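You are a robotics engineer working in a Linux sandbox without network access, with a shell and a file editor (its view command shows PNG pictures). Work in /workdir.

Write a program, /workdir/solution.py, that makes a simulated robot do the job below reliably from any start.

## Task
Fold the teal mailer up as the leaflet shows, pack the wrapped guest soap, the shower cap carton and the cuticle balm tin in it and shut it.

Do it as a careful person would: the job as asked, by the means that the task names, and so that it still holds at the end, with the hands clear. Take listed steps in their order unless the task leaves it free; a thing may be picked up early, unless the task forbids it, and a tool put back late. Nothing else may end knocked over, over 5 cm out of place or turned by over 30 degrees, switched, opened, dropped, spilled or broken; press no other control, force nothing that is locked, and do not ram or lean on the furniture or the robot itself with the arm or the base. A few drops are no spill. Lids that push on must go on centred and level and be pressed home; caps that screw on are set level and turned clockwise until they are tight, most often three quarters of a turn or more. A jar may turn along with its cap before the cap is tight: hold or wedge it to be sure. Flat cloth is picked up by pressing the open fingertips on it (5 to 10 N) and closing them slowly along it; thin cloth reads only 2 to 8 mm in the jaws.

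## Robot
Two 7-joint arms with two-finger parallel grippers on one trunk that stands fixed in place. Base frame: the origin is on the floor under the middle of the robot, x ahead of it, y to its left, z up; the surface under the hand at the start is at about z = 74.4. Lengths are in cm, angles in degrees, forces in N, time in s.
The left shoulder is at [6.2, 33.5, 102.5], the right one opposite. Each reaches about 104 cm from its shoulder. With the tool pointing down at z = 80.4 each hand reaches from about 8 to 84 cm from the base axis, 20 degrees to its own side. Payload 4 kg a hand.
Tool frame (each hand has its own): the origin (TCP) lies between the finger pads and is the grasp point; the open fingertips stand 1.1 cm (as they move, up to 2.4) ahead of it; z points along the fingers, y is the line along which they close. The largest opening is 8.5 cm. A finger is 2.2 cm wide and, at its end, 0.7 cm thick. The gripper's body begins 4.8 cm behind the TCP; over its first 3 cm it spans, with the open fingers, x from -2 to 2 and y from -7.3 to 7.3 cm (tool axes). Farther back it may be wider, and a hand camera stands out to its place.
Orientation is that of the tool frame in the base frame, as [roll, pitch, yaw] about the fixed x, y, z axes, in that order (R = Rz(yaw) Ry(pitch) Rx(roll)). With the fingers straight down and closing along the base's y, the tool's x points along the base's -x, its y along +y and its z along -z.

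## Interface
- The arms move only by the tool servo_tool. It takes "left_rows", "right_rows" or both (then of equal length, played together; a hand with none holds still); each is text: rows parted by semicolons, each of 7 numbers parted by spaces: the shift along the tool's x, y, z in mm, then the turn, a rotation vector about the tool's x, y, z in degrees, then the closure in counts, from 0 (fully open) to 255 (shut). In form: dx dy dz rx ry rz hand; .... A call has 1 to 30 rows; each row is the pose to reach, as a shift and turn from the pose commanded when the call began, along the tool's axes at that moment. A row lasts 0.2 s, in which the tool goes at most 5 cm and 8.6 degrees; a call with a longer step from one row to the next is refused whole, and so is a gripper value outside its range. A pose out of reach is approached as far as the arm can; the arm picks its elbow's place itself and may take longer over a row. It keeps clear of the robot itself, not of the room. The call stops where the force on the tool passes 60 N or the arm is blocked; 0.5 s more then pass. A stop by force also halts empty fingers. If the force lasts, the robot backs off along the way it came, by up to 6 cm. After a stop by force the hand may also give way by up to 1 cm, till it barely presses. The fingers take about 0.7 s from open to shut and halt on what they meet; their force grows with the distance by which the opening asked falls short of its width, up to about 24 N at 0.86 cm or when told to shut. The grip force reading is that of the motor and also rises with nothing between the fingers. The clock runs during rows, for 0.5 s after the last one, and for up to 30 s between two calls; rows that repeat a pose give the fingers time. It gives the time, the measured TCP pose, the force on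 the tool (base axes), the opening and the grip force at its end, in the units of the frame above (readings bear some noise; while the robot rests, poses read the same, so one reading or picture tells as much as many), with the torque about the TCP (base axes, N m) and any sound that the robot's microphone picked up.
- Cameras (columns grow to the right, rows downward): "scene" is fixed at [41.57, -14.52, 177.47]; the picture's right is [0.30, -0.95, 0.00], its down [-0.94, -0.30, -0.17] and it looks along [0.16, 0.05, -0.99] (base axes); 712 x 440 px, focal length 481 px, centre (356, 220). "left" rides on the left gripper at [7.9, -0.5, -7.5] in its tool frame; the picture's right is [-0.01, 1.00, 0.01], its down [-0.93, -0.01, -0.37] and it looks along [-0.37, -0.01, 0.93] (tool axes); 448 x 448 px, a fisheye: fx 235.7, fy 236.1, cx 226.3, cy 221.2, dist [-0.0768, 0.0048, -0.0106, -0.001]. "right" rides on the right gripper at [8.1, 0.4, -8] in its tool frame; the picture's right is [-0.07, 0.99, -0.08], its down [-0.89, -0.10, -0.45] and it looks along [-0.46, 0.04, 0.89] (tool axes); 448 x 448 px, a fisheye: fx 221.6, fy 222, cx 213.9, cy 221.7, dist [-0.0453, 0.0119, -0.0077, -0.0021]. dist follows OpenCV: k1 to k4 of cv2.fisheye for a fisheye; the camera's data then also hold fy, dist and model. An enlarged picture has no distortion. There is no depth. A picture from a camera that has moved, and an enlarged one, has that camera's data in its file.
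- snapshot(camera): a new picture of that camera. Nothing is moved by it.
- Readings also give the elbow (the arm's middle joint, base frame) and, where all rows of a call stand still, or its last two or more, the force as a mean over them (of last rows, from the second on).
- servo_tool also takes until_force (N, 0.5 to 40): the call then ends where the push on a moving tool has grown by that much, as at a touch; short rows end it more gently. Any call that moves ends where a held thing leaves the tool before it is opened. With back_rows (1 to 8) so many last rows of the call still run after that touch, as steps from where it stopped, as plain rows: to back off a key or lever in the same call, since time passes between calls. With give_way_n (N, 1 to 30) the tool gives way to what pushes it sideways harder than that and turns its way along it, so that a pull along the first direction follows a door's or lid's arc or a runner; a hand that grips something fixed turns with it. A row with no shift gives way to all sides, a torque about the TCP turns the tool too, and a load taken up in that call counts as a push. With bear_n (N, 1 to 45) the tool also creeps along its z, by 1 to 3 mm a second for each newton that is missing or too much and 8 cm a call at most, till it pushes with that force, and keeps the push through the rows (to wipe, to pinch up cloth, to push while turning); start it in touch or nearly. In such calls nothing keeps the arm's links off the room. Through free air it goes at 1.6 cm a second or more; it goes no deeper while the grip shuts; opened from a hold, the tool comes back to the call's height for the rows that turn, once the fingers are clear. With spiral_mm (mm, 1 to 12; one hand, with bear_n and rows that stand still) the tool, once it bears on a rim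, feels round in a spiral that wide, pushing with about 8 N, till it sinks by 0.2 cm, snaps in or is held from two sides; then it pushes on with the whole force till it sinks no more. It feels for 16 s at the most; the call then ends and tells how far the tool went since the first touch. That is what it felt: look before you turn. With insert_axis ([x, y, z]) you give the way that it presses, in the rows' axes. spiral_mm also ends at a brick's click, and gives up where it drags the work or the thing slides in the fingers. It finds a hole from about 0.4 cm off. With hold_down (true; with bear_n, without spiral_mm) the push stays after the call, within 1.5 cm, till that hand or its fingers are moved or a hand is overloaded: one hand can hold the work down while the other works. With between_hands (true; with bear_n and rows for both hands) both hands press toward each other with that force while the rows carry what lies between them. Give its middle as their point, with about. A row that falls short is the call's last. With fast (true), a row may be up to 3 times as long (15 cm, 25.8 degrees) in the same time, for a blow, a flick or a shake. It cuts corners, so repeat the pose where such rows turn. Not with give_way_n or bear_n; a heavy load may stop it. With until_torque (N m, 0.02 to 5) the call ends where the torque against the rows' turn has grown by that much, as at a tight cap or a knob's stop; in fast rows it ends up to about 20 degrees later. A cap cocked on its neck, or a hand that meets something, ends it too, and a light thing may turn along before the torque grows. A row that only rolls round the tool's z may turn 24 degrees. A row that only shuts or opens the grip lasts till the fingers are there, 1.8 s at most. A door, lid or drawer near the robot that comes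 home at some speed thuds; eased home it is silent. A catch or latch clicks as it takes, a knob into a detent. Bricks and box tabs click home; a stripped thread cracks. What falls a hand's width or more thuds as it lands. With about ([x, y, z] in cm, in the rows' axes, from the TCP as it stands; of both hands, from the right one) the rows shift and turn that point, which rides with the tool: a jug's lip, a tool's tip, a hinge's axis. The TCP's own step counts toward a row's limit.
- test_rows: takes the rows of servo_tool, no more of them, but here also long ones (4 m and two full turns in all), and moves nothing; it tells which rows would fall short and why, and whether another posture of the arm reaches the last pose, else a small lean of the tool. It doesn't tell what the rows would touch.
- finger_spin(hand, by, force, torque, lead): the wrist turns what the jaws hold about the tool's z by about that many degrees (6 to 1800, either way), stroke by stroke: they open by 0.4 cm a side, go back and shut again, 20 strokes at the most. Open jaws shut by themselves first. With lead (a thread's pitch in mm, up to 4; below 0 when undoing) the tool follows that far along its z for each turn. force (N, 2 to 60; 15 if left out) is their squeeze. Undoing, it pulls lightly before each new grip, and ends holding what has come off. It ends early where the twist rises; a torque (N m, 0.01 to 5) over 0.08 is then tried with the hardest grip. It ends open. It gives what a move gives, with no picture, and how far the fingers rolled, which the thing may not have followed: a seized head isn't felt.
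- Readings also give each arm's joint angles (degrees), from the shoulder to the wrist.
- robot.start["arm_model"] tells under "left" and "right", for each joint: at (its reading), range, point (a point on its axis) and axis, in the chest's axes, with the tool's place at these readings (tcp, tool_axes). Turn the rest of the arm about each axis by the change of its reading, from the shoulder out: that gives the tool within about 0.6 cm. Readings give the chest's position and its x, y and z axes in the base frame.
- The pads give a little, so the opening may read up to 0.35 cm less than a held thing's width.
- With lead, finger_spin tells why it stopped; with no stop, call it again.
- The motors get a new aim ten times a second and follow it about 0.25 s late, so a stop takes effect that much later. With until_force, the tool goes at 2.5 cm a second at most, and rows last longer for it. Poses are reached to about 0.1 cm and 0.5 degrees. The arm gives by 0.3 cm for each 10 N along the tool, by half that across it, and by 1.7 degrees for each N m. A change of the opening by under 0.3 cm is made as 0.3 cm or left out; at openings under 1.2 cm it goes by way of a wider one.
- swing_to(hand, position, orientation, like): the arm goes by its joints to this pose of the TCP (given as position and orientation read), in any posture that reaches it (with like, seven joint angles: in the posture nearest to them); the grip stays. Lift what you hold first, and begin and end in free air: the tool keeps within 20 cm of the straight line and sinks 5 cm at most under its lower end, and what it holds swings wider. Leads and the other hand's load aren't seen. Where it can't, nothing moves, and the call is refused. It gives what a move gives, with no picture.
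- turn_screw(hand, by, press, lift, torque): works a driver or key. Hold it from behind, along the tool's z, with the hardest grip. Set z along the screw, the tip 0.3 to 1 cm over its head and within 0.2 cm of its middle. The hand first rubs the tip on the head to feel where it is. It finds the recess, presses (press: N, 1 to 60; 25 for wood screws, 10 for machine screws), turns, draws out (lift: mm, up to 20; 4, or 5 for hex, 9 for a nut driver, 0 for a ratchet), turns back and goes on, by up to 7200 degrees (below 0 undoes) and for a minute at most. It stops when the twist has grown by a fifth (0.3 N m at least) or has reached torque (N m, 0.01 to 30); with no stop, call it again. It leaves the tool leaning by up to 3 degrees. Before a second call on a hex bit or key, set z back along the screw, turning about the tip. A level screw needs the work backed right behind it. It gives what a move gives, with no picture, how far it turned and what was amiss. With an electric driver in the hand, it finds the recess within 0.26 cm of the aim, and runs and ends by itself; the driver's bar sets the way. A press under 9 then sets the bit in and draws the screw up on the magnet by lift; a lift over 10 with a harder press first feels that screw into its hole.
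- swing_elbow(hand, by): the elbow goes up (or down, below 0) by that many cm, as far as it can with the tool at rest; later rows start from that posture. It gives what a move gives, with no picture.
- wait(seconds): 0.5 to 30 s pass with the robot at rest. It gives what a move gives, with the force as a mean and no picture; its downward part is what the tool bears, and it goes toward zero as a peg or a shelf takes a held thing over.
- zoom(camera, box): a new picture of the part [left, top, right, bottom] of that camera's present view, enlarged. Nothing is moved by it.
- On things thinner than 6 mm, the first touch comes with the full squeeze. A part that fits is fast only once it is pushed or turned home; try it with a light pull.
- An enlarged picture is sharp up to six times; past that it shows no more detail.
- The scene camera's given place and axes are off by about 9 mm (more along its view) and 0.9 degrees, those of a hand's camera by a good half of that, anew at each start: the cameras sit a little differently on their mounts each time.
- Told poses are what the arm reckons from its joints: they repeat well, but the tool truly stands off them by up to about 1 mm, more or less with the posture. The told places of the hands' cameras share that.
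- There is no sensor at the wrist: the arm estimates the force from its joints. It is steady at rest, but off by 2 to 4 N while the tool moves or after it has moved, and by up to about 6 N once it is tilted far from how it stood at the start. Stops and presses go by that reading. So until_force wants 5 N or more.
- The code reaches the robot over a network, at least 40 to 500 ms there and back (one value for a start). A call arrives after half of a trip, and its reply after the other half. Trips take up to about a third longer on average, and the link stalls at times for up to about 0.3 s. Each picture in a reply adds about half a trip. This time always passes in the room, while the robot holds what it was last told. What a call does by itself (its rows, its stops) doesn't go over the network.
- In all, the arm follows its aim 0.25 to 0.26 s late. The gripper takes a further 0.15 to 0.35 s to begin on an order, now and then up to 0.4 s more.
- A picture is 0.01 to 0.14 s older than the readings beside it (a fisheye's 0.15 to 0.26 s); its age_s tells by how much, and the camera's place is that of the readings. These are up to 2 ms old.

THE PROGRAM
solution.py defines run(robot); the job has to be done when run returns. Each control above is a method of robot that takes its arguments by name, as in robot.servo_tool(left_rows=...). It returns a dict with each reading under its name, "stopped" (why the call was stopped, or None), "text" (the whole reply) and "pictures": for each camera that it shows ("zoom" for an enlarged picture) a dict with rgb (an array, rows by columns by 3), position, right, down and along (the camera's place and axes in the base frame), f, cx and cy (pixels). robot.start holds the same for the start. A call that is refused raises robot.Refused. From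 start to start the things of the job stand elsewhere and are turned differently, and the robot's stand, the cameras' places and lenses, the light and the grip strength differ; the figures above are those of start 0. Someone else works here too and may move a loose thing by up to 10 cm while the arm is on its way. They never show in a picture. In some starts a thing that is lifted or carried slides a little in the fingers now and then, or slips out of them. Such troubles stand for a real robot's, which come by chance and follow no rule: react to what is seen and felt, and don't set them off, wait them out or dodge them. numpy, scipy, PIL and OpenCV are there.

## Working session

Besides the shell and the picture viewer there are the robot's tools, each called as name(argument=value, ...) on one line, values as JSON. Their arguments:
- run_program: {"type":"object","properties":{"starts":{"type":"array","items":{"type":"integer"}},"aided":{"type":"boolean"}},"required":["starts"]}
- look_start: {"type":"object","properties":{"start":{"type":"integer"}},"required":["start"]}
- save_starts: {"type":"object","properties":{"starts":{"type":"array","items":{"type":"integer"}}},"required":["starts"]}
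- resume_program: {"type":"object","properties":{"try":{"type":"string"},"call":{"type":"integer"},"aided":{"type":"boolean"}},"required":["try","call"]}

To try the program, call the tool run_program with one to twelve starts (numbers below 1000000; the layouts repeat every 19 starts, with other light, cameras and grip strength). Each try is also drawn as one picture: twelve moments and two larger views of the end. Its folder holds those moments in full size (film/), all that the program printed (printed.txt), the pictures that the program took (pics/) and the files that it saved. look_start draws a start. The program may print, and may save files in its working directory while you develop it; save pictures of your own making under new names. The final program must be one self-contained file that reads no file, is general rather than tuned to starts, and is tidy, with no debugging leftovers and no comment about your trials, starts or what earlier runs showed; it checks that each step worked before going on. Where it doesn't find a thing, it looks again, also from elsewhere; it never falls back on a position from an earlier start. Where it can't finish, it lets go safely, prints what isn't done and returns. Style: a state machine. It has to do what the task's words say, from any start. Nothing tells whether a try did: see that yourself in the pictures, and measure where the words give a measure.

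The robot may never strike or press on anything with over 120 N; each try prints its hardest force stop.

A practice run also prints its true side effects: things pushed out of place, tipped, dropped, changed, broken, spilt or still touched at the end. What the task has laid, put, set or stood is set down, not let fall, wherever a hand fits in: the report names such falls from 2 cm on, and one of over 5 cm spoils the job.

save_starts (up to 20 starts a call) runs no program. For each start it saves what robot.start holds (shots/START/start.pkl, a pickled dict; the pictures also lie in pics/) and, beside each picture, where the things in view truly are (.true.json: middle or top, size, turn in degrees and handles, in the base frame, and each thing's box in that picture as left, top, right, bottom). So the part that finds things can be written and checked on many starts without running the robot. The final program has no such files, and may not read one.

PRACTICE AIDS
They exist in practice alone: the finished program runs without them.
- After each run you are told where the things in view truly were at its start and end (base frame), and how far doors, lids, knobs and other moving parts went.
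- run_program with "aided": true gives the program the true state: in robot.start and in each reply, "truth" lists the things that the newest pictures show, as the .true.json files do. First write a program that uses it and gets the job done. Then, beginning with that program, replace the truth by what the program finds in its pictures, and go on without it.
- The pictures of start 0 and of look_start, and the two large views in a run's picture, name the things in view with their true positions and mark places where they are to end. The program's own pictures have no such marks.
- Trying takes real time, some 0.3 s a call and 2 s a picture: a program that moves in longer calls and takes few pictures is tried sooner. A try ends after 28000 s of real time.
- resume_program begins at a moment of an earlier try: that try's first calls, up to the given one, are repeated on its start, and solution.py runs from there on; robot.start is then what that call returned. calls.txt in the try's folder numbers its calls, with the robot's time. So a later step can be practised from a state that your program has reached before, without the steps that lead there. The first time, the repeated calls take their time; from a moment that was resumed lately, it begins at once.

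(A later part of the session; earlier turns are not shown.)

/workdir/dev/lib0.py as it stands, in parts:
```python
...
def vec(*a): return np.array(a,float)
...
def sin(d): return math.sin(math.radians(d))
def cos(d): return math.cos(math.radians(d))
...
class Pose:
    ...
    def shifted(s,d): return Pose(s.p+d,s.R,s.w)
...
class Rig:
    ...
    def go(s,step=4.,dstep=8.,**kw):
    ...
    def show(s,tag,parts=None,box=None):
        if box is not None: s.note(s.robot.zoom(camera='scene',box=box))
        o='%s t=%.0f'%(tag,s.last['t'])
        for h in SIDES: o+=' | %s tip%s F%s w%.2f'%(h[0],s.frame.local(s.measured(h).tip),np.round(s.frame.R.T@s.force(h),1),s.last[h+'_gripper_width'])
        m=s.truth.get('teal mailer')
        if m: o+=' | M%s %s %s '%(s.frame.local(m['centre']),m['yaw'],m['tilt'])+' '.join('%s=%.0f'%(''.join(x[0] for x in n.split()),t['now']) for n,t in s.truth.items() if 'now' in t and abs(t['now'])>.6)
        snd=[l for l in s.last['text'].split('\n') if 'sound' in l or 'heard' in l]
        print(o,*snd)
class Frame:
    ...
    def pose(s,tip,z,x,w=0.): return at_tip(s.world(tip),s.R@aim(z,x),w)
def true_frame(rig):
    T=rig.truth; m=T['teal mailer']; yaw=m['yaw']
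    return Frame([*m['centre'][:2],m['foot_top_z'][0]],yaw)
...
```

```bash
/workdir/dev/L | cut -d'|' -f1,3,4
```

```text
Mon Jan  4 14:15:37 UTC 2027
side t=15 | r tip[18.07 -0.    0.18] F[ 0.5 -1.4  4.5] w8.51 | M[0.  0.  0.1] -97.0 0 
in t=16 | r tip[16.84  0.12  0.32] F[ 3.6 -1.1  7.3] w8.55 | M[0.  0.  0.1] -97.0 0 
arc t=17 | r tip[16.62  0.01  1.11] F[ 0.3  0.  -0.4] w8.51 | M[0.  0.  0.1] -97.0 0 
arc t=19 | r tip[16.41  0.01  2.49] F[-0.9 -0.8 -0.2] w8.51 | M[0.  0.  0.1] -97.0 0 
arc t=21 | r tip[15.49 -0.02  4.53] F[-2.7 -0.  -0.7] w8.51 | M[-0.01  0.1   0.1 ] -97.0 0 
free t=22 | r tip[18.53  0.01  4.52] F[-1.4 -0.2 -0.5] w8.51 | M[-0.01  0.1   0.1 ] -97.0 0 
front t=27 | r tip[ 4.08 -7.74  0.19] F[ 1.4 -0.4  4. ] w8.51 | M[-0.01  0.1   0.1 ] -97.0 0 
in t=29 | r tip[ 3.94 -6.9   0.13] F[ 0.1 -8.3  5.3] w8.55 | M[-0.01  0.1   0.1 ] -97.0 0 
arc t=30 | r tip[ 4.06 -6.68  0.94] F[-0.5 -3.4 -1.2] w8.51 | M[0.06 0.31 0.1 ] -96.0 0 fw=6
arc t=31 | r tip[ 4.01 -6.15  2.4 ] F[-0.3 -0.2  0.3] w8.51 | M[0.06 0.31 0.1 ] -96.0 0 
arc t=33 | r tip[ 3.99 -5.34  4.4 ] F[-0.2 -0.4 -0.9] w8.51 | M[0.06 0.31 0.1 ] -96.0 0 
free t=34 | r tip[ 4.   -8.35  4.39] F[ 0.2 -0.9 -1.6] w8.51 | M[0.06 0.31 0.1 ] -96.0 0 
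  ! right hand out of reach, approached as far as the arm can: row 9 (row 9: joint 4 at its end (1 is at the shoulder); short by 3.8 cm and 2.0 degrees)
  ! right hand out of reach, approached as far as the arm can: row 1 (row 1: joint 4 at its end (1 is at the shoulder); short by 1.8 cm and 1.0 degrees)
tuck t=40 | r tip[ 4.2  20.74  7.63] F[-1.1 -1.2 -1.1] w8.51 | M[0.06 0.31 0.1 ] -96.0 0 
  ! right hand out of reach, approached as far as the arm can: row 6 (row 6: joint 4 at its end (1 is at the shoulder); short by 0.5 cm and 1.0 degrees)
in t=42 | r tip[ 4.18 21.1   5.25] F[-0.5  0.2 -0.5] w8.51 | M[0.06 0.31 0.1 ] -96.0 0 
  ! right hand out of reach, approached as far as the arm can: row 3 (row 3: joint 4 at its end (1 is at the shoulder); short by 0.5 cm and 1.0 degrees)
arc t=44 | r tip[ 4.2  21.16  4.47] F[-0.6  0.3 -0.7] w8.51 | M[0.06 0.31 0.1 ] -96.0 0 
  ! right hand out of reach, approached as far as the arm can: row 2 (row 2: joint 4 at its end (1 is at the shoulder); short by 0.6 cm and 2.0 degrees)
arc t=46 | r tip[ 4.34 21.11  4.19] F[-0.2  0.2 -0.7] w8.51 | M[0.06 0.31 0.1 ] -96.0 0 
  ! right hand out of reach, approached as far as the arm can: row 1 (row 1: joint 4 at its end (1 is at the shoulder); short by 0.4 cm and 4.0 degrees)
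arc t=46 | r tip[ 4.41 20.99  4.14] F[-0.6  0.  -0.7] w8.51 | M[0.06 0.31 0.1 ] -96.0 0 
  ! right hand out of reach, approached as far as the arm can: row 1 (row 1: joint 4 at its end (1 is at the shoulder); short by 1.3 cm and 0.0 degrees)
free t=48 | r tip[ 4.47 21.18  4.13] F[-0.2 -0.1 -1.4] w8.51 | M[0.06 0.31 0.1 ] -96.0 0 
  ! right hand out of reach, approached as far as the arm can: row 2 (row 2: joint 4 at its end (1 is at the shoulder); short by 3.0 cm and 0.0 degrees)
wing t=54 | r tip[10.17 17.99  0.2 ] F[-0.1  0.5  1.5] w8.51 | M[0.06 0.31 0.1 ] -96.0 0 
in t=56 | r tip[ 9.19 18.05  0.17] F[ 4.9 -1.7  2.9] w8.51 | M[0.05 0.41 0.1 ] -96.0 0 
arc t=57 | r tip[ 9.12 18.01  0.93] F[ 2.5  0.6 -0.7] w8.51 | M[0.05 0.41 0.1 ] -96.0 0 rlw=6
arc t=58 | r tip[ 8.93 17.97  2.11] F[ 1.5  0.5 -1.4] w8.51 | M[0.05 0.41 0.1 ] -96.0 0 rlw=18
arc t=60 | r tip[ 8.19 18.02  3.93] F[ 2.4 -0.2  0.2] w8.51 | M[0.05 0.41 0.1 ] -96.0 0 rlw=36
free t=61 | r tip[10.91 17.91  4.  ] F[-0.6 -0.4 -0.6] w8.51 | M[0.05 0.41 0.1 ] -96.0 0 rlw=13
```

```bash
cd /workdir && cat dev/e1.py; echo ------; cat dev/e_side.py; ls runs 2>/dev/null; ls shots/17 shots/17/pics; cat shots/17/pics/*scene.true.json | head -150
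```

```text
def run(robot):
    g=Rig(robot); F=g.frame=true_frame(g)
    def B(p,n,x,t,w=8.5):
        n=vec(*n); z=-n*sin(t)-Z*cos(t); y=-n*cos(t)+Z*sin(t)
        return g.frame.pose(vec(*p)+y*w/2,z,x,w)
    for name,E,n,x,R in (('side',(21.6,0,0),(1,0,0),(0,1,0),6),('front',(4,-11.4,0),(0,-1,0),(1,0,0),5.8),('tuck',(4,27.5,0),(0,1,0),(1,0,0),5.2),('wing',(13.8,18,0),(1,0,0),(0,1,0),5.)):
        E=vec(*E);n=vec(*n)
        g.go(right=g.cmd['right'].shifted(Z*6))
        g.go(right=B(E+n+Z*8,n,x,3))
        g.go(right=[B(E+n*.8+Z,n,x,3)]*2+[B(E+n*.6-Z*.15,n,x,3)]*2); g.show(name)
        g.go(right=[B(E-n*.8-Z*.15,n,x,3)],step=.5); g.show('in')
        for a in (8,20,40):
            g.go(right=[B(E-n*R+(R-.7)*n*cos(a)+Z*(R-.4)*sin(a),n,x,3+a/4)],step=.4); g.show('arc')
        g.go(right=g.cmd['right'].shifted(F.R@n*3),step=2); g.show('free')
------
def e(a): return vec(cos(a),sin(a))
def run(robot):
    g=Rig(robot); F=g.frame=true_frame(g)
    def refit(): g.frame=true_frame(g); g.frame.c[2]=F.c[2]
    L=lambda p:g.frame.pose(p,(.6,0,-1),(1,0,0),7)
    A=lambda u,z,w=0:g.frame.pose((u+.7+w/2,0,z),(0,0,-1),(0,1,0),w)
    g.go(right=[A(22.3,1)]*5)
    for k in range(4):
        refit()
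        g.go(right=[A(22.3,1)]+[A(22.1,-.2)]*2+[A(20.8,-.2)]*3+[A(15.6+5.3*cos(a),-.1+5.6*sin(a)) for a in (3,6,12,20,30,40)],step=1); g.show('stroke')
        if g.truth['right inner wall']['now']>10: break
    else: return
    g.go(right=[A(15.6+5.7*cos(a),-.1+5.5*sin(a)) for a in (50,60,70,78)],step=1); g.show('78')
    def P(a,b,s=4.2): return vec(9.58,.08)+5.8*e(a)+.5*e(a+b/2)+s*e(a+b)
    for a,b,w in ((0,88,0),(10,95,0),(30,100,0),(50,110,0),(65,120,0),(66,122,7),(75,135,5),(85,155,2.5),(90,172,1.),(90,180,.5)):
        u,z=P(a,b) if a+b<180 else P(a,b,3.5)-(.7+.08,0)
        g.go(right=[A(u,z,w)]*2,step=.6); g.show('%s %s'%(a,b))
    g.go(right=[A(u+.25,z,0)]*3,step=1); g.show('shut')
    g.go(right=[A(u-.5,z,1.6)]*3,step=1); g.show('open')
    g.go(right=[A(u-.5,.8,1.6)]*3,step=1); g.show('deep')
    g.go(right=[A(u+.25,.8,0)]*3,step=1); g.show('shut')
    g.go(right=[A(u-1.75,.8,4)]*3,step=1); g.show('open')
    g.go(right=[A(u-1.75,10,4)],step=2); g.show('up')
    robot.snapshot(camera='left')
002_start1
003_start17
004_start17
005_start17
006_start17
007_start17
008_start17
009_start17
010_start17
011_start17
012_start17
013_start17
014_start17
015_start17
016_start17
shots/17:
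pics
start.pkl

shots/17/pics:
000_left.json
000_left.png
000_left.true.json
000_right.json
000_right.png
000_right.true.json
000_scene.json
000_scene.png
000_scene.true.json
{"time_s": 0.0, "things": [{"name": "teal mailer", "centre": [51.9, 2.8, 74.9], "size": [19.1, 11.2, 0.2], "yaw": -97.0, "tilt": 0, "foot_top_z": [74.8, 75.0], "box": [347, 190, 416, 281]}, {"name": "wrapped guest soap", "centre": [64.2, -23.4, 75.7], "size": [7.0, 4.5, 1.8], "yaw": -145.0, "tilt": 0, "foot_top_z": [74.8, 76.6]}, {"name": "teal mailer inside", "top": [52.3, 2.8, 75.0], "size": [15.2, 8.6], "yaw": -97.0}, {"name": "shower cap carton", "centre": [40.5, -25.9, 75.7], "size": [6.0, 3.6, 1.7], "yaw": -27.0, "tilt": 0, "foot_top_z": [74.8, 76.5], "box": [364, 367, 395, 390]}, {"name": "cuticle balm tin", "centre": [47.4, 33.3, 75.6], "size": [3.7, 3.7, 1.6], "yaw": -134.0, "tilt": 0, "foot_top_z": [74.8, 76.4]}, {"name": "teal mailer right inner wall", "centre": [49.7, -15.8, 74.9], "handles": [[49.5, -17.8, 74.9]], "moves": "turns", "axis": [-0.99, 0.12, 0.0], "pivot": [50.0, -12.9, 74.9], "now": 0.0, "shut_open": [90.0, 0.0], "box": [375, 298, 423, 334]}, {"name": "teal mailer right wall top", "centre": [50.1, -12.7, 74.9], "moves": "turns", "axis": [-0.99, 0.12, 0.0], "pivot": [50.1, -12.4, 74.9], "now": 0.0, "shut_open": [90.0, 0.0], "box": [375, 296, 419, 308]}, {"name": "teal mailer right outer wall", "centre": [50.4, -9.6, 74.9], "moves": "turns", "axis": [-0.99, 0.12, 0.0], "pivot": [50.8, -6.7, 74.9], "now": -0.0, "shut_open": [90.0, 0.0], "box": [367, 269, 421, 307]}, {"name": "teal mailer left front ear", "centre": [45.1, 15.5, 74.9], "handles": [[45.7, 17.4, 74.9]], "moves": "turns", "axis": [0.99, -0.12, 0.0], "pivot": [44.6, 13.1, 74.9], "now": -0.0, "shut_open": [90.0, 0.0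], "box": [322, 182, 347, 207]}, {"name": "teal mailer right back ear", "centre": [58.8, -9.9, 74.9], "handles": [[58.2, -11.8, 74.9]], "moves": "turns", "axis": [-0.99, 0.12, 0.0], "pivot": [59.3, -7.5, 74.9], "now": 0.0, "shut_open": [90.0, 0.0], "box": [417, 262, 443, 286]}, {"name": "teal mailer right front ear", "centre": [42.3, -7.9, 74.9], "handles": [[42.4, -9.9, 74.9]], "moves": "turns", "axis": [-0.99, 0.12, 0.0], "pivot": [42.3, -5.4, 74.9], "now": -0.0, "shut_open": [90.0, 0.0], "box": [342, 280, 371, 307]}, {"name": "teal mailer left outer wall", "centre": [53.4, 15.2, 74.9], "moves": "turns", "axis": [0.99, -0.12, 0.0], "pivot": [53.1, 12.3, 74.9], "now": -0.0, "shut_open": [90.0, 0.0], "box": [342, 168, 394, 201]}, {"name": "teal mailer left wall top", "centre": [53.8, 18.3, 74.9], "moves": "turns", "axis": [0.99, -0.12, 0.0], "pivot": [53.8, 18.1, 74.9], "now": 0.0, "shut_open": [90.0, 0.0], "box": [343, 167, 387, 178]}, {"name": "teal mailer front wall", "centre": [43.5, 3.8, 74.9], "moves": "turns", "axis": [0.12, 0.99, 0.0], "pivot": [46.4, 3.5, 74.9], "now": 0.0, "shut_open": [90.0, 0.0], "box": [324, 202, 367, 286]}, {"name": "teal mailer left inner wall", "centre": [54.2, 21.4, 74.9], "handles": [[54.4, 23.5, 74.9]], "moves": "turns", "axis": [0.99, -0.12, 0.0], "pivot": [53.8, 18.6, 74.9], "now": 0.0, "shut_open": [90.0, 0.0], "box": [339, 146, 387, 176]}, {"name": "teal mailer right lid wing", "centre": [67.6, -10.1, 74.9], "handles": [[68.5, -12.2, 74.9]], "moves": "turns", "axis": [-0.99, 0.12, 0.0], "pivot": [67.6, -7.9, 74.9], "now": 0.0, "shut_open": [90.0, 0.0], "box": [441, 249, 486, 270]}]}
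```

View /workdir/start0/pics/000_scene.png

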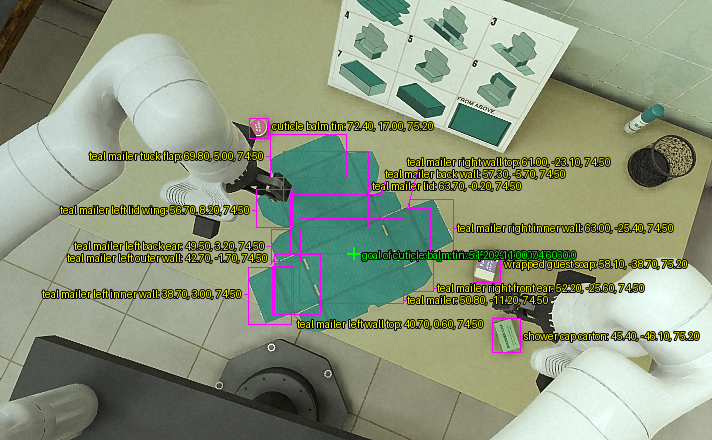

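View /workdir/dev/leaf.png

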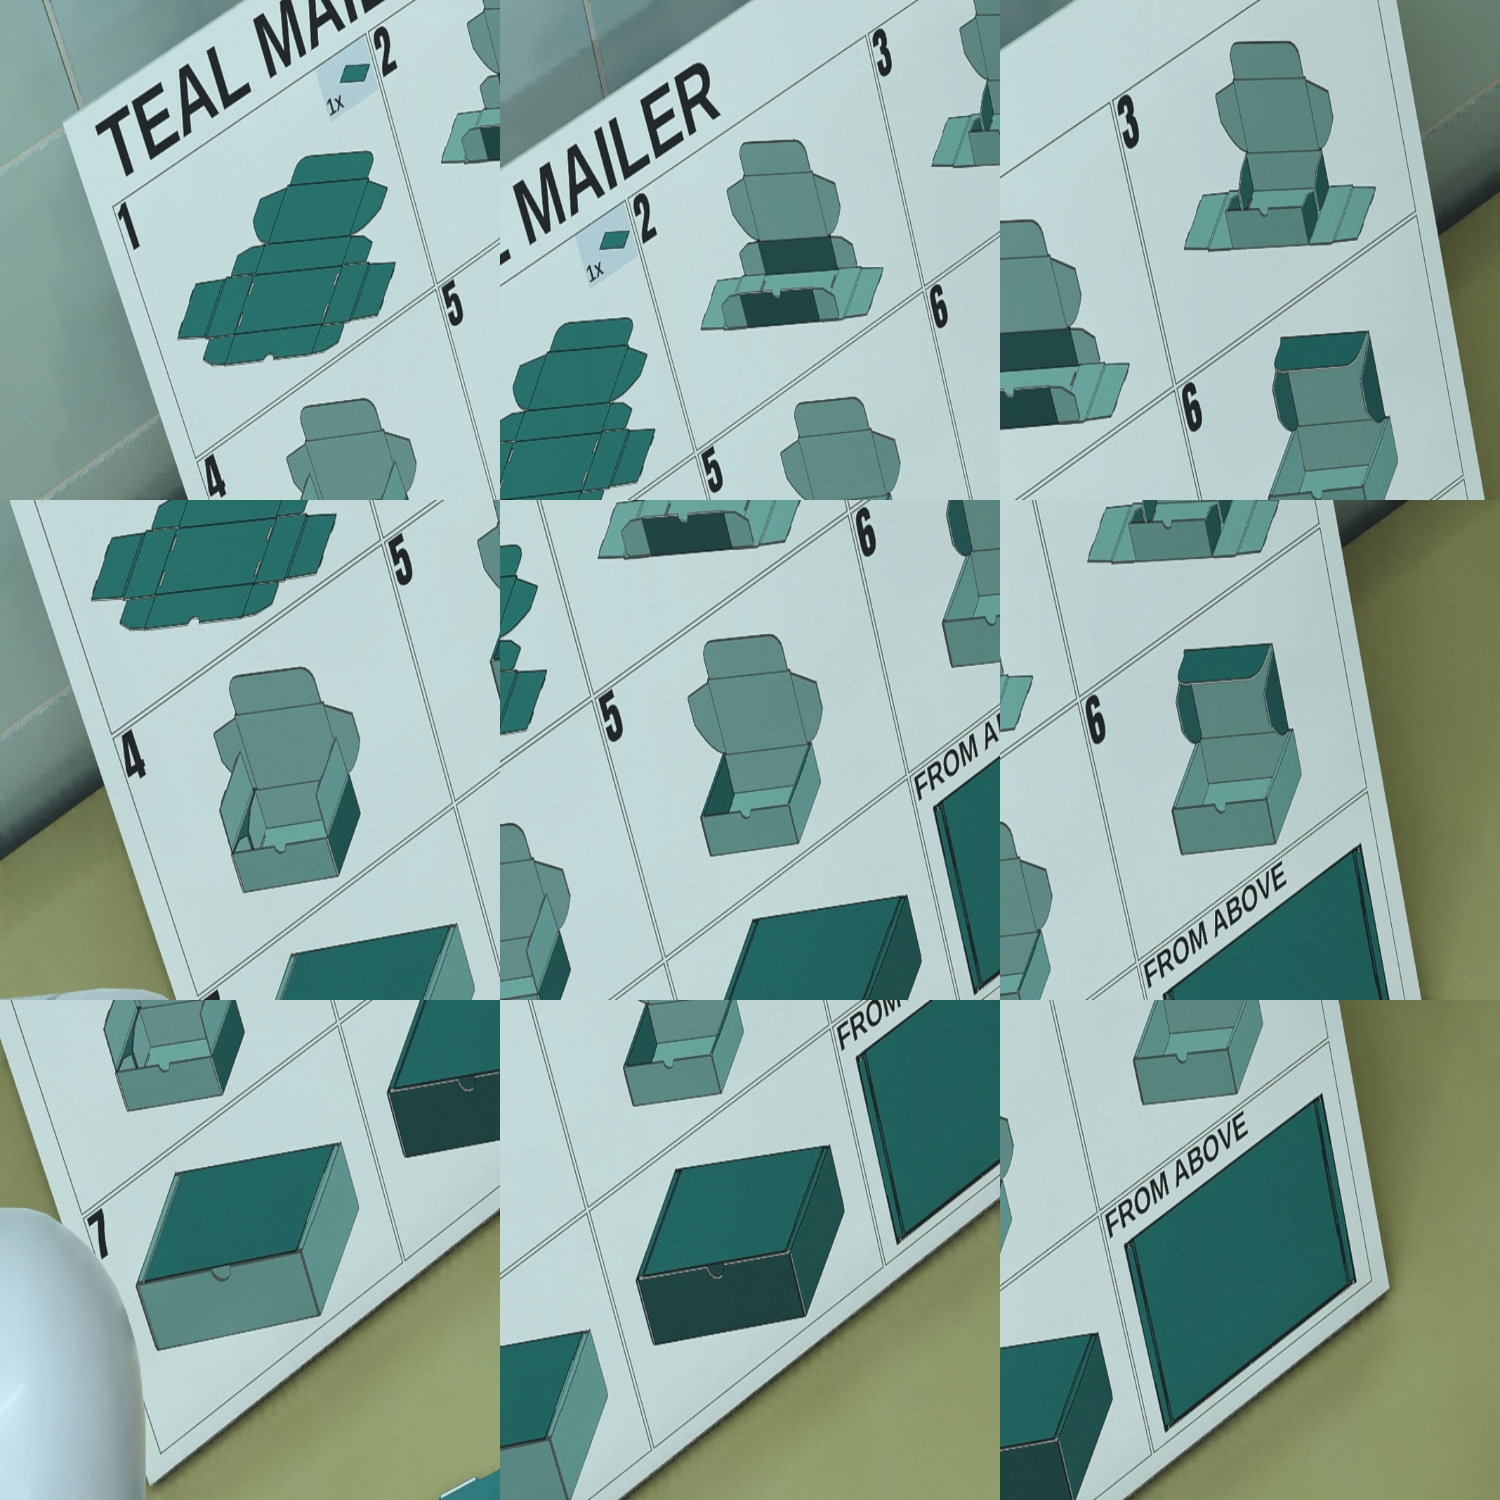

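View /workdir/dev/lay.png

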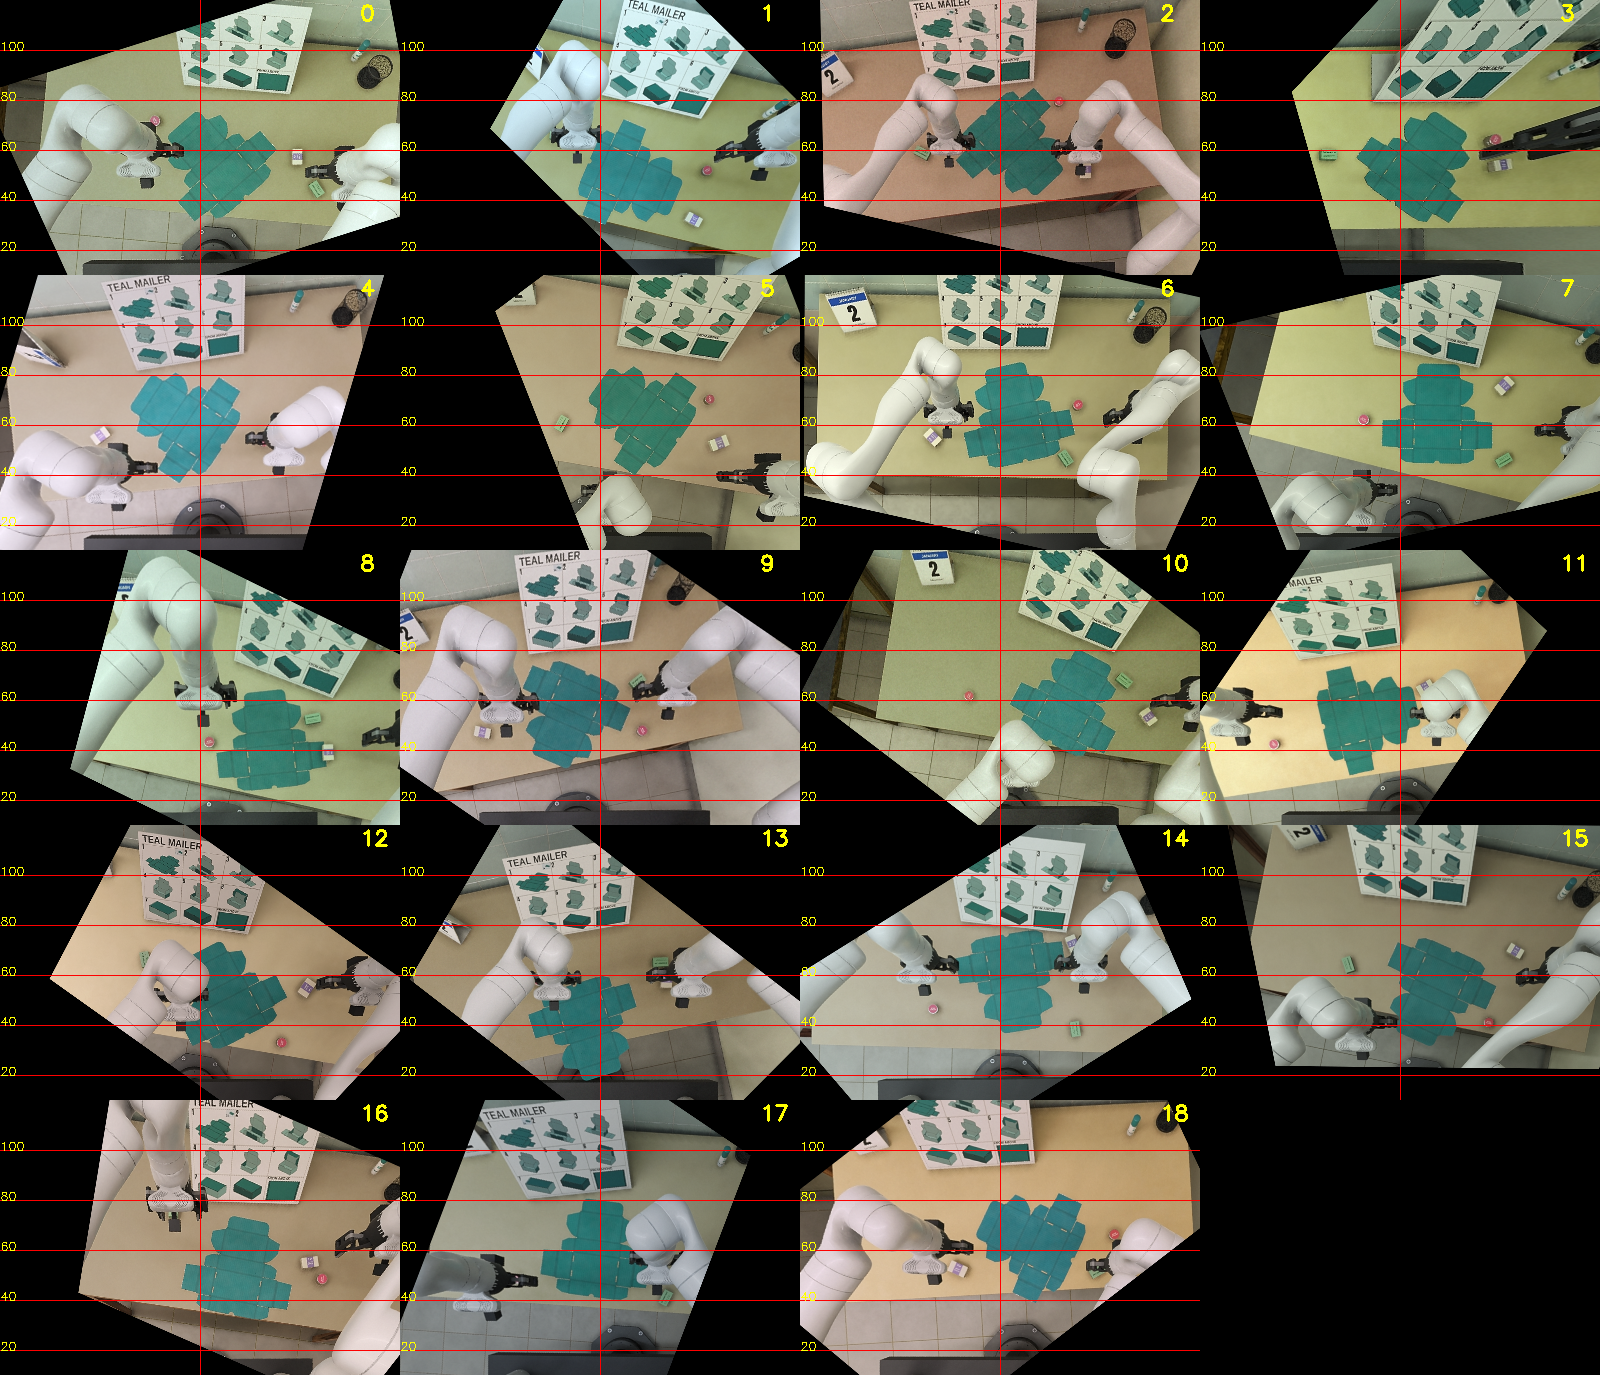

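View /workdir/dev/ortho.png

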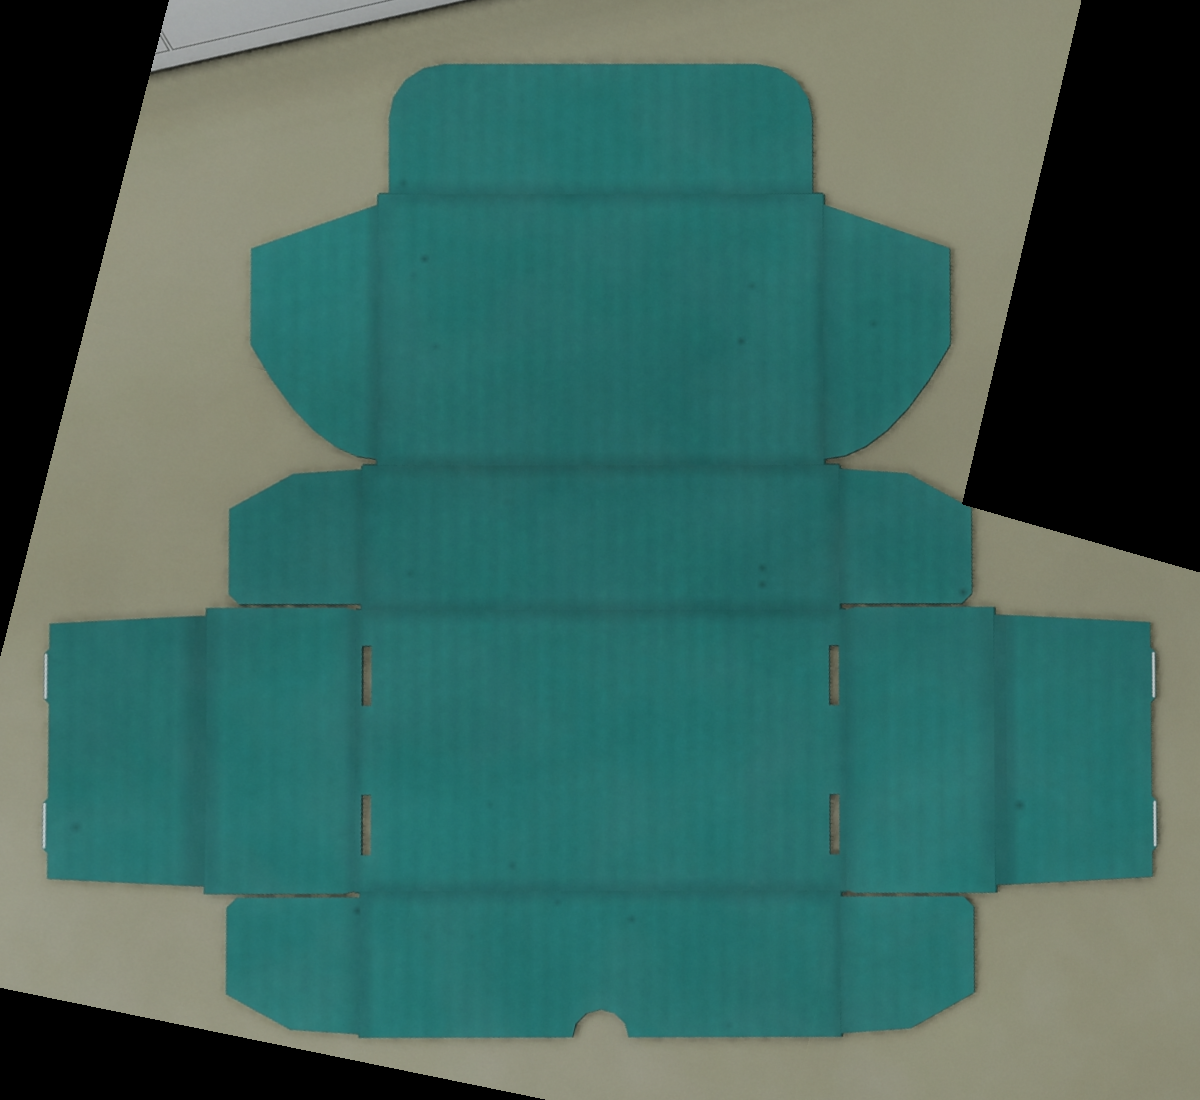

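```bash
cd /workdir && cat > dev/e1.py <<'E'
def run(robot):
    g=Rig(robot); F=g.frame=true_frame(g)
    def refit(): g.frame=true_frame(g); g.frame.c[2]=F.c[2]
    def B(p,n,x,t,w=8.5):
        n=vec(*n); z=-n*sin(t)-Z*cos(t); y=-n*cos(t)+Z*sin(t)
        return g.frame.pose(vec(*p)+y*w/2,z,x,w)
    g.show('0')
    for name,E,n,x,R in (('side',(21.6,0,0),(1,0,0),(0,1,0),6),('wing',(13.8,18,0),(1,0,0),(0,1,0),5.),('ear',(14.7,-8.2,0),(1,0,0),(0,1,0),5.3),('front',(3,-11.4,0),(0,-1,0),(1,0,0),5.8)):
        E=vec(*E);n=vec(*n); refit()
        g.go(right=[g.cmd['right'].shifted(Z*6),B(E+n+Z*8,n,x,3)]+[B(E+n*.8+Z,n,x,3)]*2+[B(E+n*.6-Z*.1,n,x,3)]*2); g.show(name)
        g.go(right=[B(E-Z*.1,n,x,3),B(E-n*.5-Z*.1,n,x,3)]+[B(E-n*R+(R-.6)*n*cos(a)+Z*(R-.6)*sin(a),n,x,3) for a in (22,45)]); g.show('arc')
        g.go(right=g.cmd['right'].shifted(F.R@n*3),step=2); g.show('free')
E
cat dev/lib0.py dev/e1.py > solution.py; cat runs/016*/log.txt | head -30; cat runs/012*/calls.txt | cut -c1-150 | head -14
```

```text
side t=15 | l tip[-4.86 -0.16  0.64] F[-5.3 -5.1 26.2] w7.49 | r tip[18.07 -0.    0.18] F[ 0.5 -1.4  4.5] w8.51 | M[0.  0.  0.1] -97.0 0 
in t=16 | l tip[-4.86 -0.16  0.64] F[-5.5 -5.2 26.2] w7.49 | r tip[16.84  0.12  0.32] F[ 3.6 -1.1  7.3] w8.55 | M[0.  0.  0.1] -97.0 0 
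arc t=17 | l tip[-4.85 -0.15  0.63] F[-5.2 -5.2 26.1] w7.49 | r tip[16.62  0.01  1.11] F[ 0.3  0.  -0.4] w8.51 | M[0.  0.  0.1] -97.0 0 
arc t=19 | l tip[-4.85 -0.15  0.63] F[-5.4 -5.4 26.3] w7.49 | r tip[16.41  0.01  2.49] F[-0.9 -0.8 -0.2] w8.51 | M[0.  0.  0.1] -97.0 0 
arc t=21 | l tip[-4.85 -0.15  0.63] F[-5.2 -5.3 26.4] w7.49 | r tip[15.49 -0.02  4.53] F[-2.7 -0.  -0.7] w8.51 | M[-0.01  0.1   0.1 ] -97.0 0 
free t=22 | l tip[-4.85 -0.15  0.63] F[-5.5 -5.6 26.7] w7.49 | r tip[18.53  0.01  4.52] F[-1.4 -0.2 -0.5] w8.51 | M[-0.01  0.1   0.1 ] -97.0 0 
front t=27 | l tip[-4.84 -0.15  0.64] F[-5.  -5.1 26.2] w7.49 | r tip[ 4.08 -7.74  0.19] F[ 1.4 -0.4  4. ] w8.51 | M[-0.01  0.1   0.1 ] -97.0 0 
in t=29 | l tip[-4.82 -0.12  0.63] F[-4.2 -5.  26.1] w7.49 | r tip[ 3.94 -6.9   0.13] F[ 0.1 -8.3  5.3] w8.55 | M[-0.01  0.1   0.1 ] -97.0 0 
arc t=30 | l tip[-4.75 -0.05  0.6 ] F[-2.6 -4.  25.6] w7.49 | r tip[ 4.06 -6.68  0.94] F[-0.5 -3.4 -1.2] w8.51 | M[0.06 0.31 0.1 ] -96.0 0 fw=6
arc t=31 | l tip[-4.74 -0.05  0.59] F[-2.6 -3.6 25.4] w7.49 | r tip[ 4.01 -6.15  2.4 ] F[-0.3 -0.2  0.3] w8.51 | M[0.06 0.31 0.1 ] -96.0 0 
arc t=33 | l tip[-4.74 -0.06  0.59] F[-2.3 -3.9 25.3] w7.49 | r tip[ 3.99 -5.34  4.4 ] F[-0.2 -0.4 -0.9] w8.51 | M[0.06 0.31 0.1 ] -96.0 0 
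free t=34 | l tip[-4.74 -0.06  0.59] F[-2.3 -3.7 25.1] w7.49 | r tip[ 4.   -8.35  4.39] F[ 0.2 -0.9 -1.6] w8.51 | M[0.06 0.31 0.1 ] -96.0 0 
  ! right hand out of reach, approached as far as the arm can: row 9 (row 9: joint 4 at its end (1 is at the shoulder); short by 3.8 cm and 2.0 degrees)
  ! right hand out of reach, approached as far as the arm can: row 1 (row 1: joint 4 at its end (1 is at the shoulder); short by 1.8 cm and 1.0 degrees)
tuck t=40 | l tip[-4.73 -0.07  0.59] F[-2.5 -4.1 25.3] w7.49 | r tip[ 4.2  20.74  7.63] F[-1.1 -1.2 -1.1] w8.51 | M[0.06 0.31 0.1 ] -96.0 0 
  ! right hand out of reach, approached as far as the arm can: row 6 (row 6: joint 4 at its end (1 is at the shoulder); short by 0.5 cm and 1.0 degrees)
in t=42 | l tip[-4.73 -0.07  0.59] F[-2.5 -4.  25.3] w7.49 | r tip[ 4.18 21.1   5.25] F[-0.5  0.2 -0.5] w8.51 | M[0.06 0.31 0.1 ] -96.0 0 
  ! right hand out of reach, approached as far as the arm can: row 3 (row 3: joint 4 at its end (1 is at the shoulder); short by 0.5 cm and 1.0 degrees)
arc t=44 | l tip[-4.73 -0.07  0.59] F[-2.4 -4.  25.4] w7.49 | r tip[ 4.2  21.16  4.47] F[-0.6  0.3 -0.7] w8.51 | M[0.06 0.31 0.1 ] -96.0 0 
  ! right hand out of reach, approached as far as the arm can: row 2 (row 2: joint 4 at its end (1 is at the shoulder); short by 0.6 cm and 2.0 degrees)
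arc t=46 | l tip[-4.73 -0.07  0.59] F[-2.4 -4.  25.1] w7.49 | r tip[ 4.34 21.11  4.19] F[-0.2  0.2 -0.7] w8.51 | M[0.06 0.31 0.1 ] -96.0 0 
  ! right hand out of reach, approached as far as the arm can: row 1 (row 1: joint 4 at its end (1 is at the shoulder); short by 0.4 cm and 4.0 degrees)
arc t=46 | l tip[-4.73 -0.07  0.59] F[-2.5 -4.2 25.3] w7.49 | r tip[ 4.41 20.99  4.14] F[-0.6  0.  -0.7] w8.51 | M[0.06 0.31 0.1 ] -96.0 0 
  ! right hand out of reach, approached as far as the arm can: row 1 (row 1: joint 4 at its end (1 is at the shoulder); short by 1.3 cm and 0.0 degrees)
free t=48 | l tip[-4.73 -0.07  0.59] F[-2.4 -3.9 25.2] w7.49 | r tip[ 4.47 21.18  4.13] F[-0.2 -0.1 -1.4] w8.51 | M[0.06 0.31 0.1 ] -96.0 0 
  ! right hand out of reach, approached as far as the arm can: row 2 (row 2: joint 4 at its end (1 is at the shoulder); short by 3.0 cm and 0.0 degrees)
wing t=54 | l tip[-4.72 -0.07  0.59] F[-2.3 -4.  25.1] w7.49 | r tip[10.17 17.99  0.2 ] F[-0.1  0.5  1.5] w8.51 | M[0.06 0.31 0.1 ] -96.0 0 
in t=56 | l tip[-4.72 -0.07  0.59] F[-2.3 -3.9 25. ] w7.49 | r tip[ 9.19 18.05  0.17] F[ 4.9 -1.7  2.9] w8.51 | M[0.05 0.41 0.1 ] -96.0 0 
arc t=57 | l tip[-4.72 -0.06  0.59] F[-2.3 -4.  25.3] w7.49 | r tip[ 9.12 18.01  0.93] F[ 2.5  0.6 -0.7] w8.51 | M[0.05 0.41 0.1 ] -96.0 0 rlw=6
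arc t=58 | l tip[-4.72 -0.06  0.59] F[-2.6 -4.1 25.5] w7.49 | r tip[ 8.93 17.97  2.11] F[ 1.5  0.5 -1.4] w8.51 | M[0.05 0.41 0.1 ] -96.0 0 rlw=18
1 3.7 s servo_tool
2 3.8 s zoom
3 4.0 s zoom
4 4.2 s zoom
5 4.4 s zoom
6 4.6 s zoom
7 4.8 s zoom
8 8.0 s servo_tool
9 10.4 s servo_tool
10 13.9 s servo_tool
11 18.0 s servo_tool
12 22.2 s servo_tool
13 26.2 s servo_tool
```

resume_program(try="012_start17", call=9, aided=true)

```text
start 17: the program ran to its end; ended at 34 s after 12 calls; force stops 0; side effects: guest box is still touched; picture: runs/017_start17/film.png
truly, at the start (base frame, cm): teal mailer middle [51.9, 2.8, 74.9], turned -97.0 degrees; wrapped guest soap middle [64.2, -23.4, 75.7], turned -145.0 degrees; teal mailer inside top [52.3, 2.8, 75.0], turned -97.0 degrees; shower cap carton middle [40.5, -25.9, 75.7], turned -27.0 degrees; cuticle balm tin middle [47.4, 33.3, 75.6], turned -134.0 degrees; teal mailer right inner wall middle [49.7, -15.8, 74.9], turned to 0.0 degrees (shut 90.0, open 0.0); teal mailer right wall top middle [50.1, -12.7, 74.9], turned to 0.0 degrees (shut 90.0, open 0.0); teal mailer right outer wall middle [50.4, -9.6, 74.9], turned to -0.0 degrees (shut 90.0, open 0.0); teal mailer left front ear middle [45.1, 15.5, 74.9], turned to -0.0 degrees (shut 90.0, open 0.0); teal mailer right back ear middle [58.8, -9.9, 74.9], turned to 0.0 degrees (shut 90.0, open 0.0); teal mailer right front ear middle [42.3, -7.9, 74.9], turned to -0.0 degrees (shut 90.0, open 0.0); teal mailer left outer wall middle [53.4, 15.2, 74.9], turned to -0.0 degrees (shut 90.0, open 0.0); teal mailer left wall top middle [53.8, 18.3, 74.9], turned to 0.0 degrees (shut 90.0, open 0.0); teal mailer front wall middle [43.5,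 3.8, 74.9], turned to 0.0 degrees (shut 90.0, open 0.0); teal mailer left inner wall middle [54.2, 21.4, 74.9], turned to 0.0 degrees (shut 90.0, open 0.0); teal mailer right lid wing middle [67.6, -10.1, 74.9], turned to 0.0 degrees (shut 90.0, open 0.0)
truly, at the end (base frame, cm): teal mailer middle [52.1, 2.8, 74.9], turned -96.0 degrees; wrapped guest soap middle [64.2, -23.4, 75.7], turned -145.0 degrees; teal mailer inside top [52.5, 2.7, 75.0], turned -96.0 degrees; shower cap carton middle [40.5, -25.9, 75.7], turned -27.0 degrees; cuticle balm tin middle [47.4, 33.3, 75.6], turned -134.0 degrees; teal mailer front wall middle [43.7, 3.7, 75.0], turned to 1.1 degrees (shut 90.0, open 0.0); teal mailer left outer wall middle [53.5, 15.2, 74.9], turned to 0.0 degrees (shut 90.0, open 0.0); teal mailer right front ear middle [42.5, -8.0, 75.0], turned to 0.0 degrees (shut 90.0, open 0.0); teal mailer left wall top middle [53.8, 18.3, 74.9], turned to -0.0 degrees (shut 90.0, open 0.0); teal mailer left front ear middle [45.1, 15.4, 75.0], turned to 0.0 degrees (shut 90.0, open 0.0); teal mailer back wall middle [60.5, 1.8, 74.9], turned to 0.0 degrees (shut 90.0, open 0.0); teal mailer left back ear middle [61.7, 13.6, 74.9], turned to 0.0 degrees (shut 90.0, open 0.0); teal mailer left inner wall middle [54.2, 21.4, 74.9], turned to -0.0 degrees (shut 90.0, open 0.0); teal mailer right outer wall middle [50.7, -9.6, 74.9], turned to 0.1 degrees (shut 90.0, open 0.0); teal mailer right wall top middle [50.3, -12.8, 74.9], turned to -0.0 degrees (shut 90.0, open 0.0); teal mailer lid middle [68.9, 0.9, 74.9], turned to -0.0 degrees (shut 90.0, open 0.0)
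truly, parts that move: teal mailer right inner wall turns from 90 (shut) to 0 (open) degrees: 0 at the start, 0 to 0 on the way, -0 at the end; teal mailer right wall top turns from 90 (shut) to 0 (open) degrees: 0 at the start, 0 to 0 on the way, -0 at the end; teal mailer right outer wall turns from 90 (shut) to 0 (open) degrees: -0 at the start, -0 to 0.1 on the way, 0.1 at the end; teal mailer left front ear turns from 90 (shut) to 0 (open) degrees: -0 at the start, -0 to -0 on the way, 0 at the end; teal mailer right back ear turns from 90 (shut) to 0 (open) degrees: 0 at the start, 0 to 0 on the way, 0 at the end; teal mailer right front ear turns from 90 (shut) to 0 (open) degrees: -0 at the start, -0 to -0 on the way, 0 at the end; teal mailer left outer wall turns from 90 (shut) to 0 (open) degrees: -0 at the start, -0 to -0 on the way, 0 at the end; teal mailer left wall top turns from 90 (shut) to 0 (open) degrees: 0 at the start, 0 to 0 on the way, -0 at the end
```

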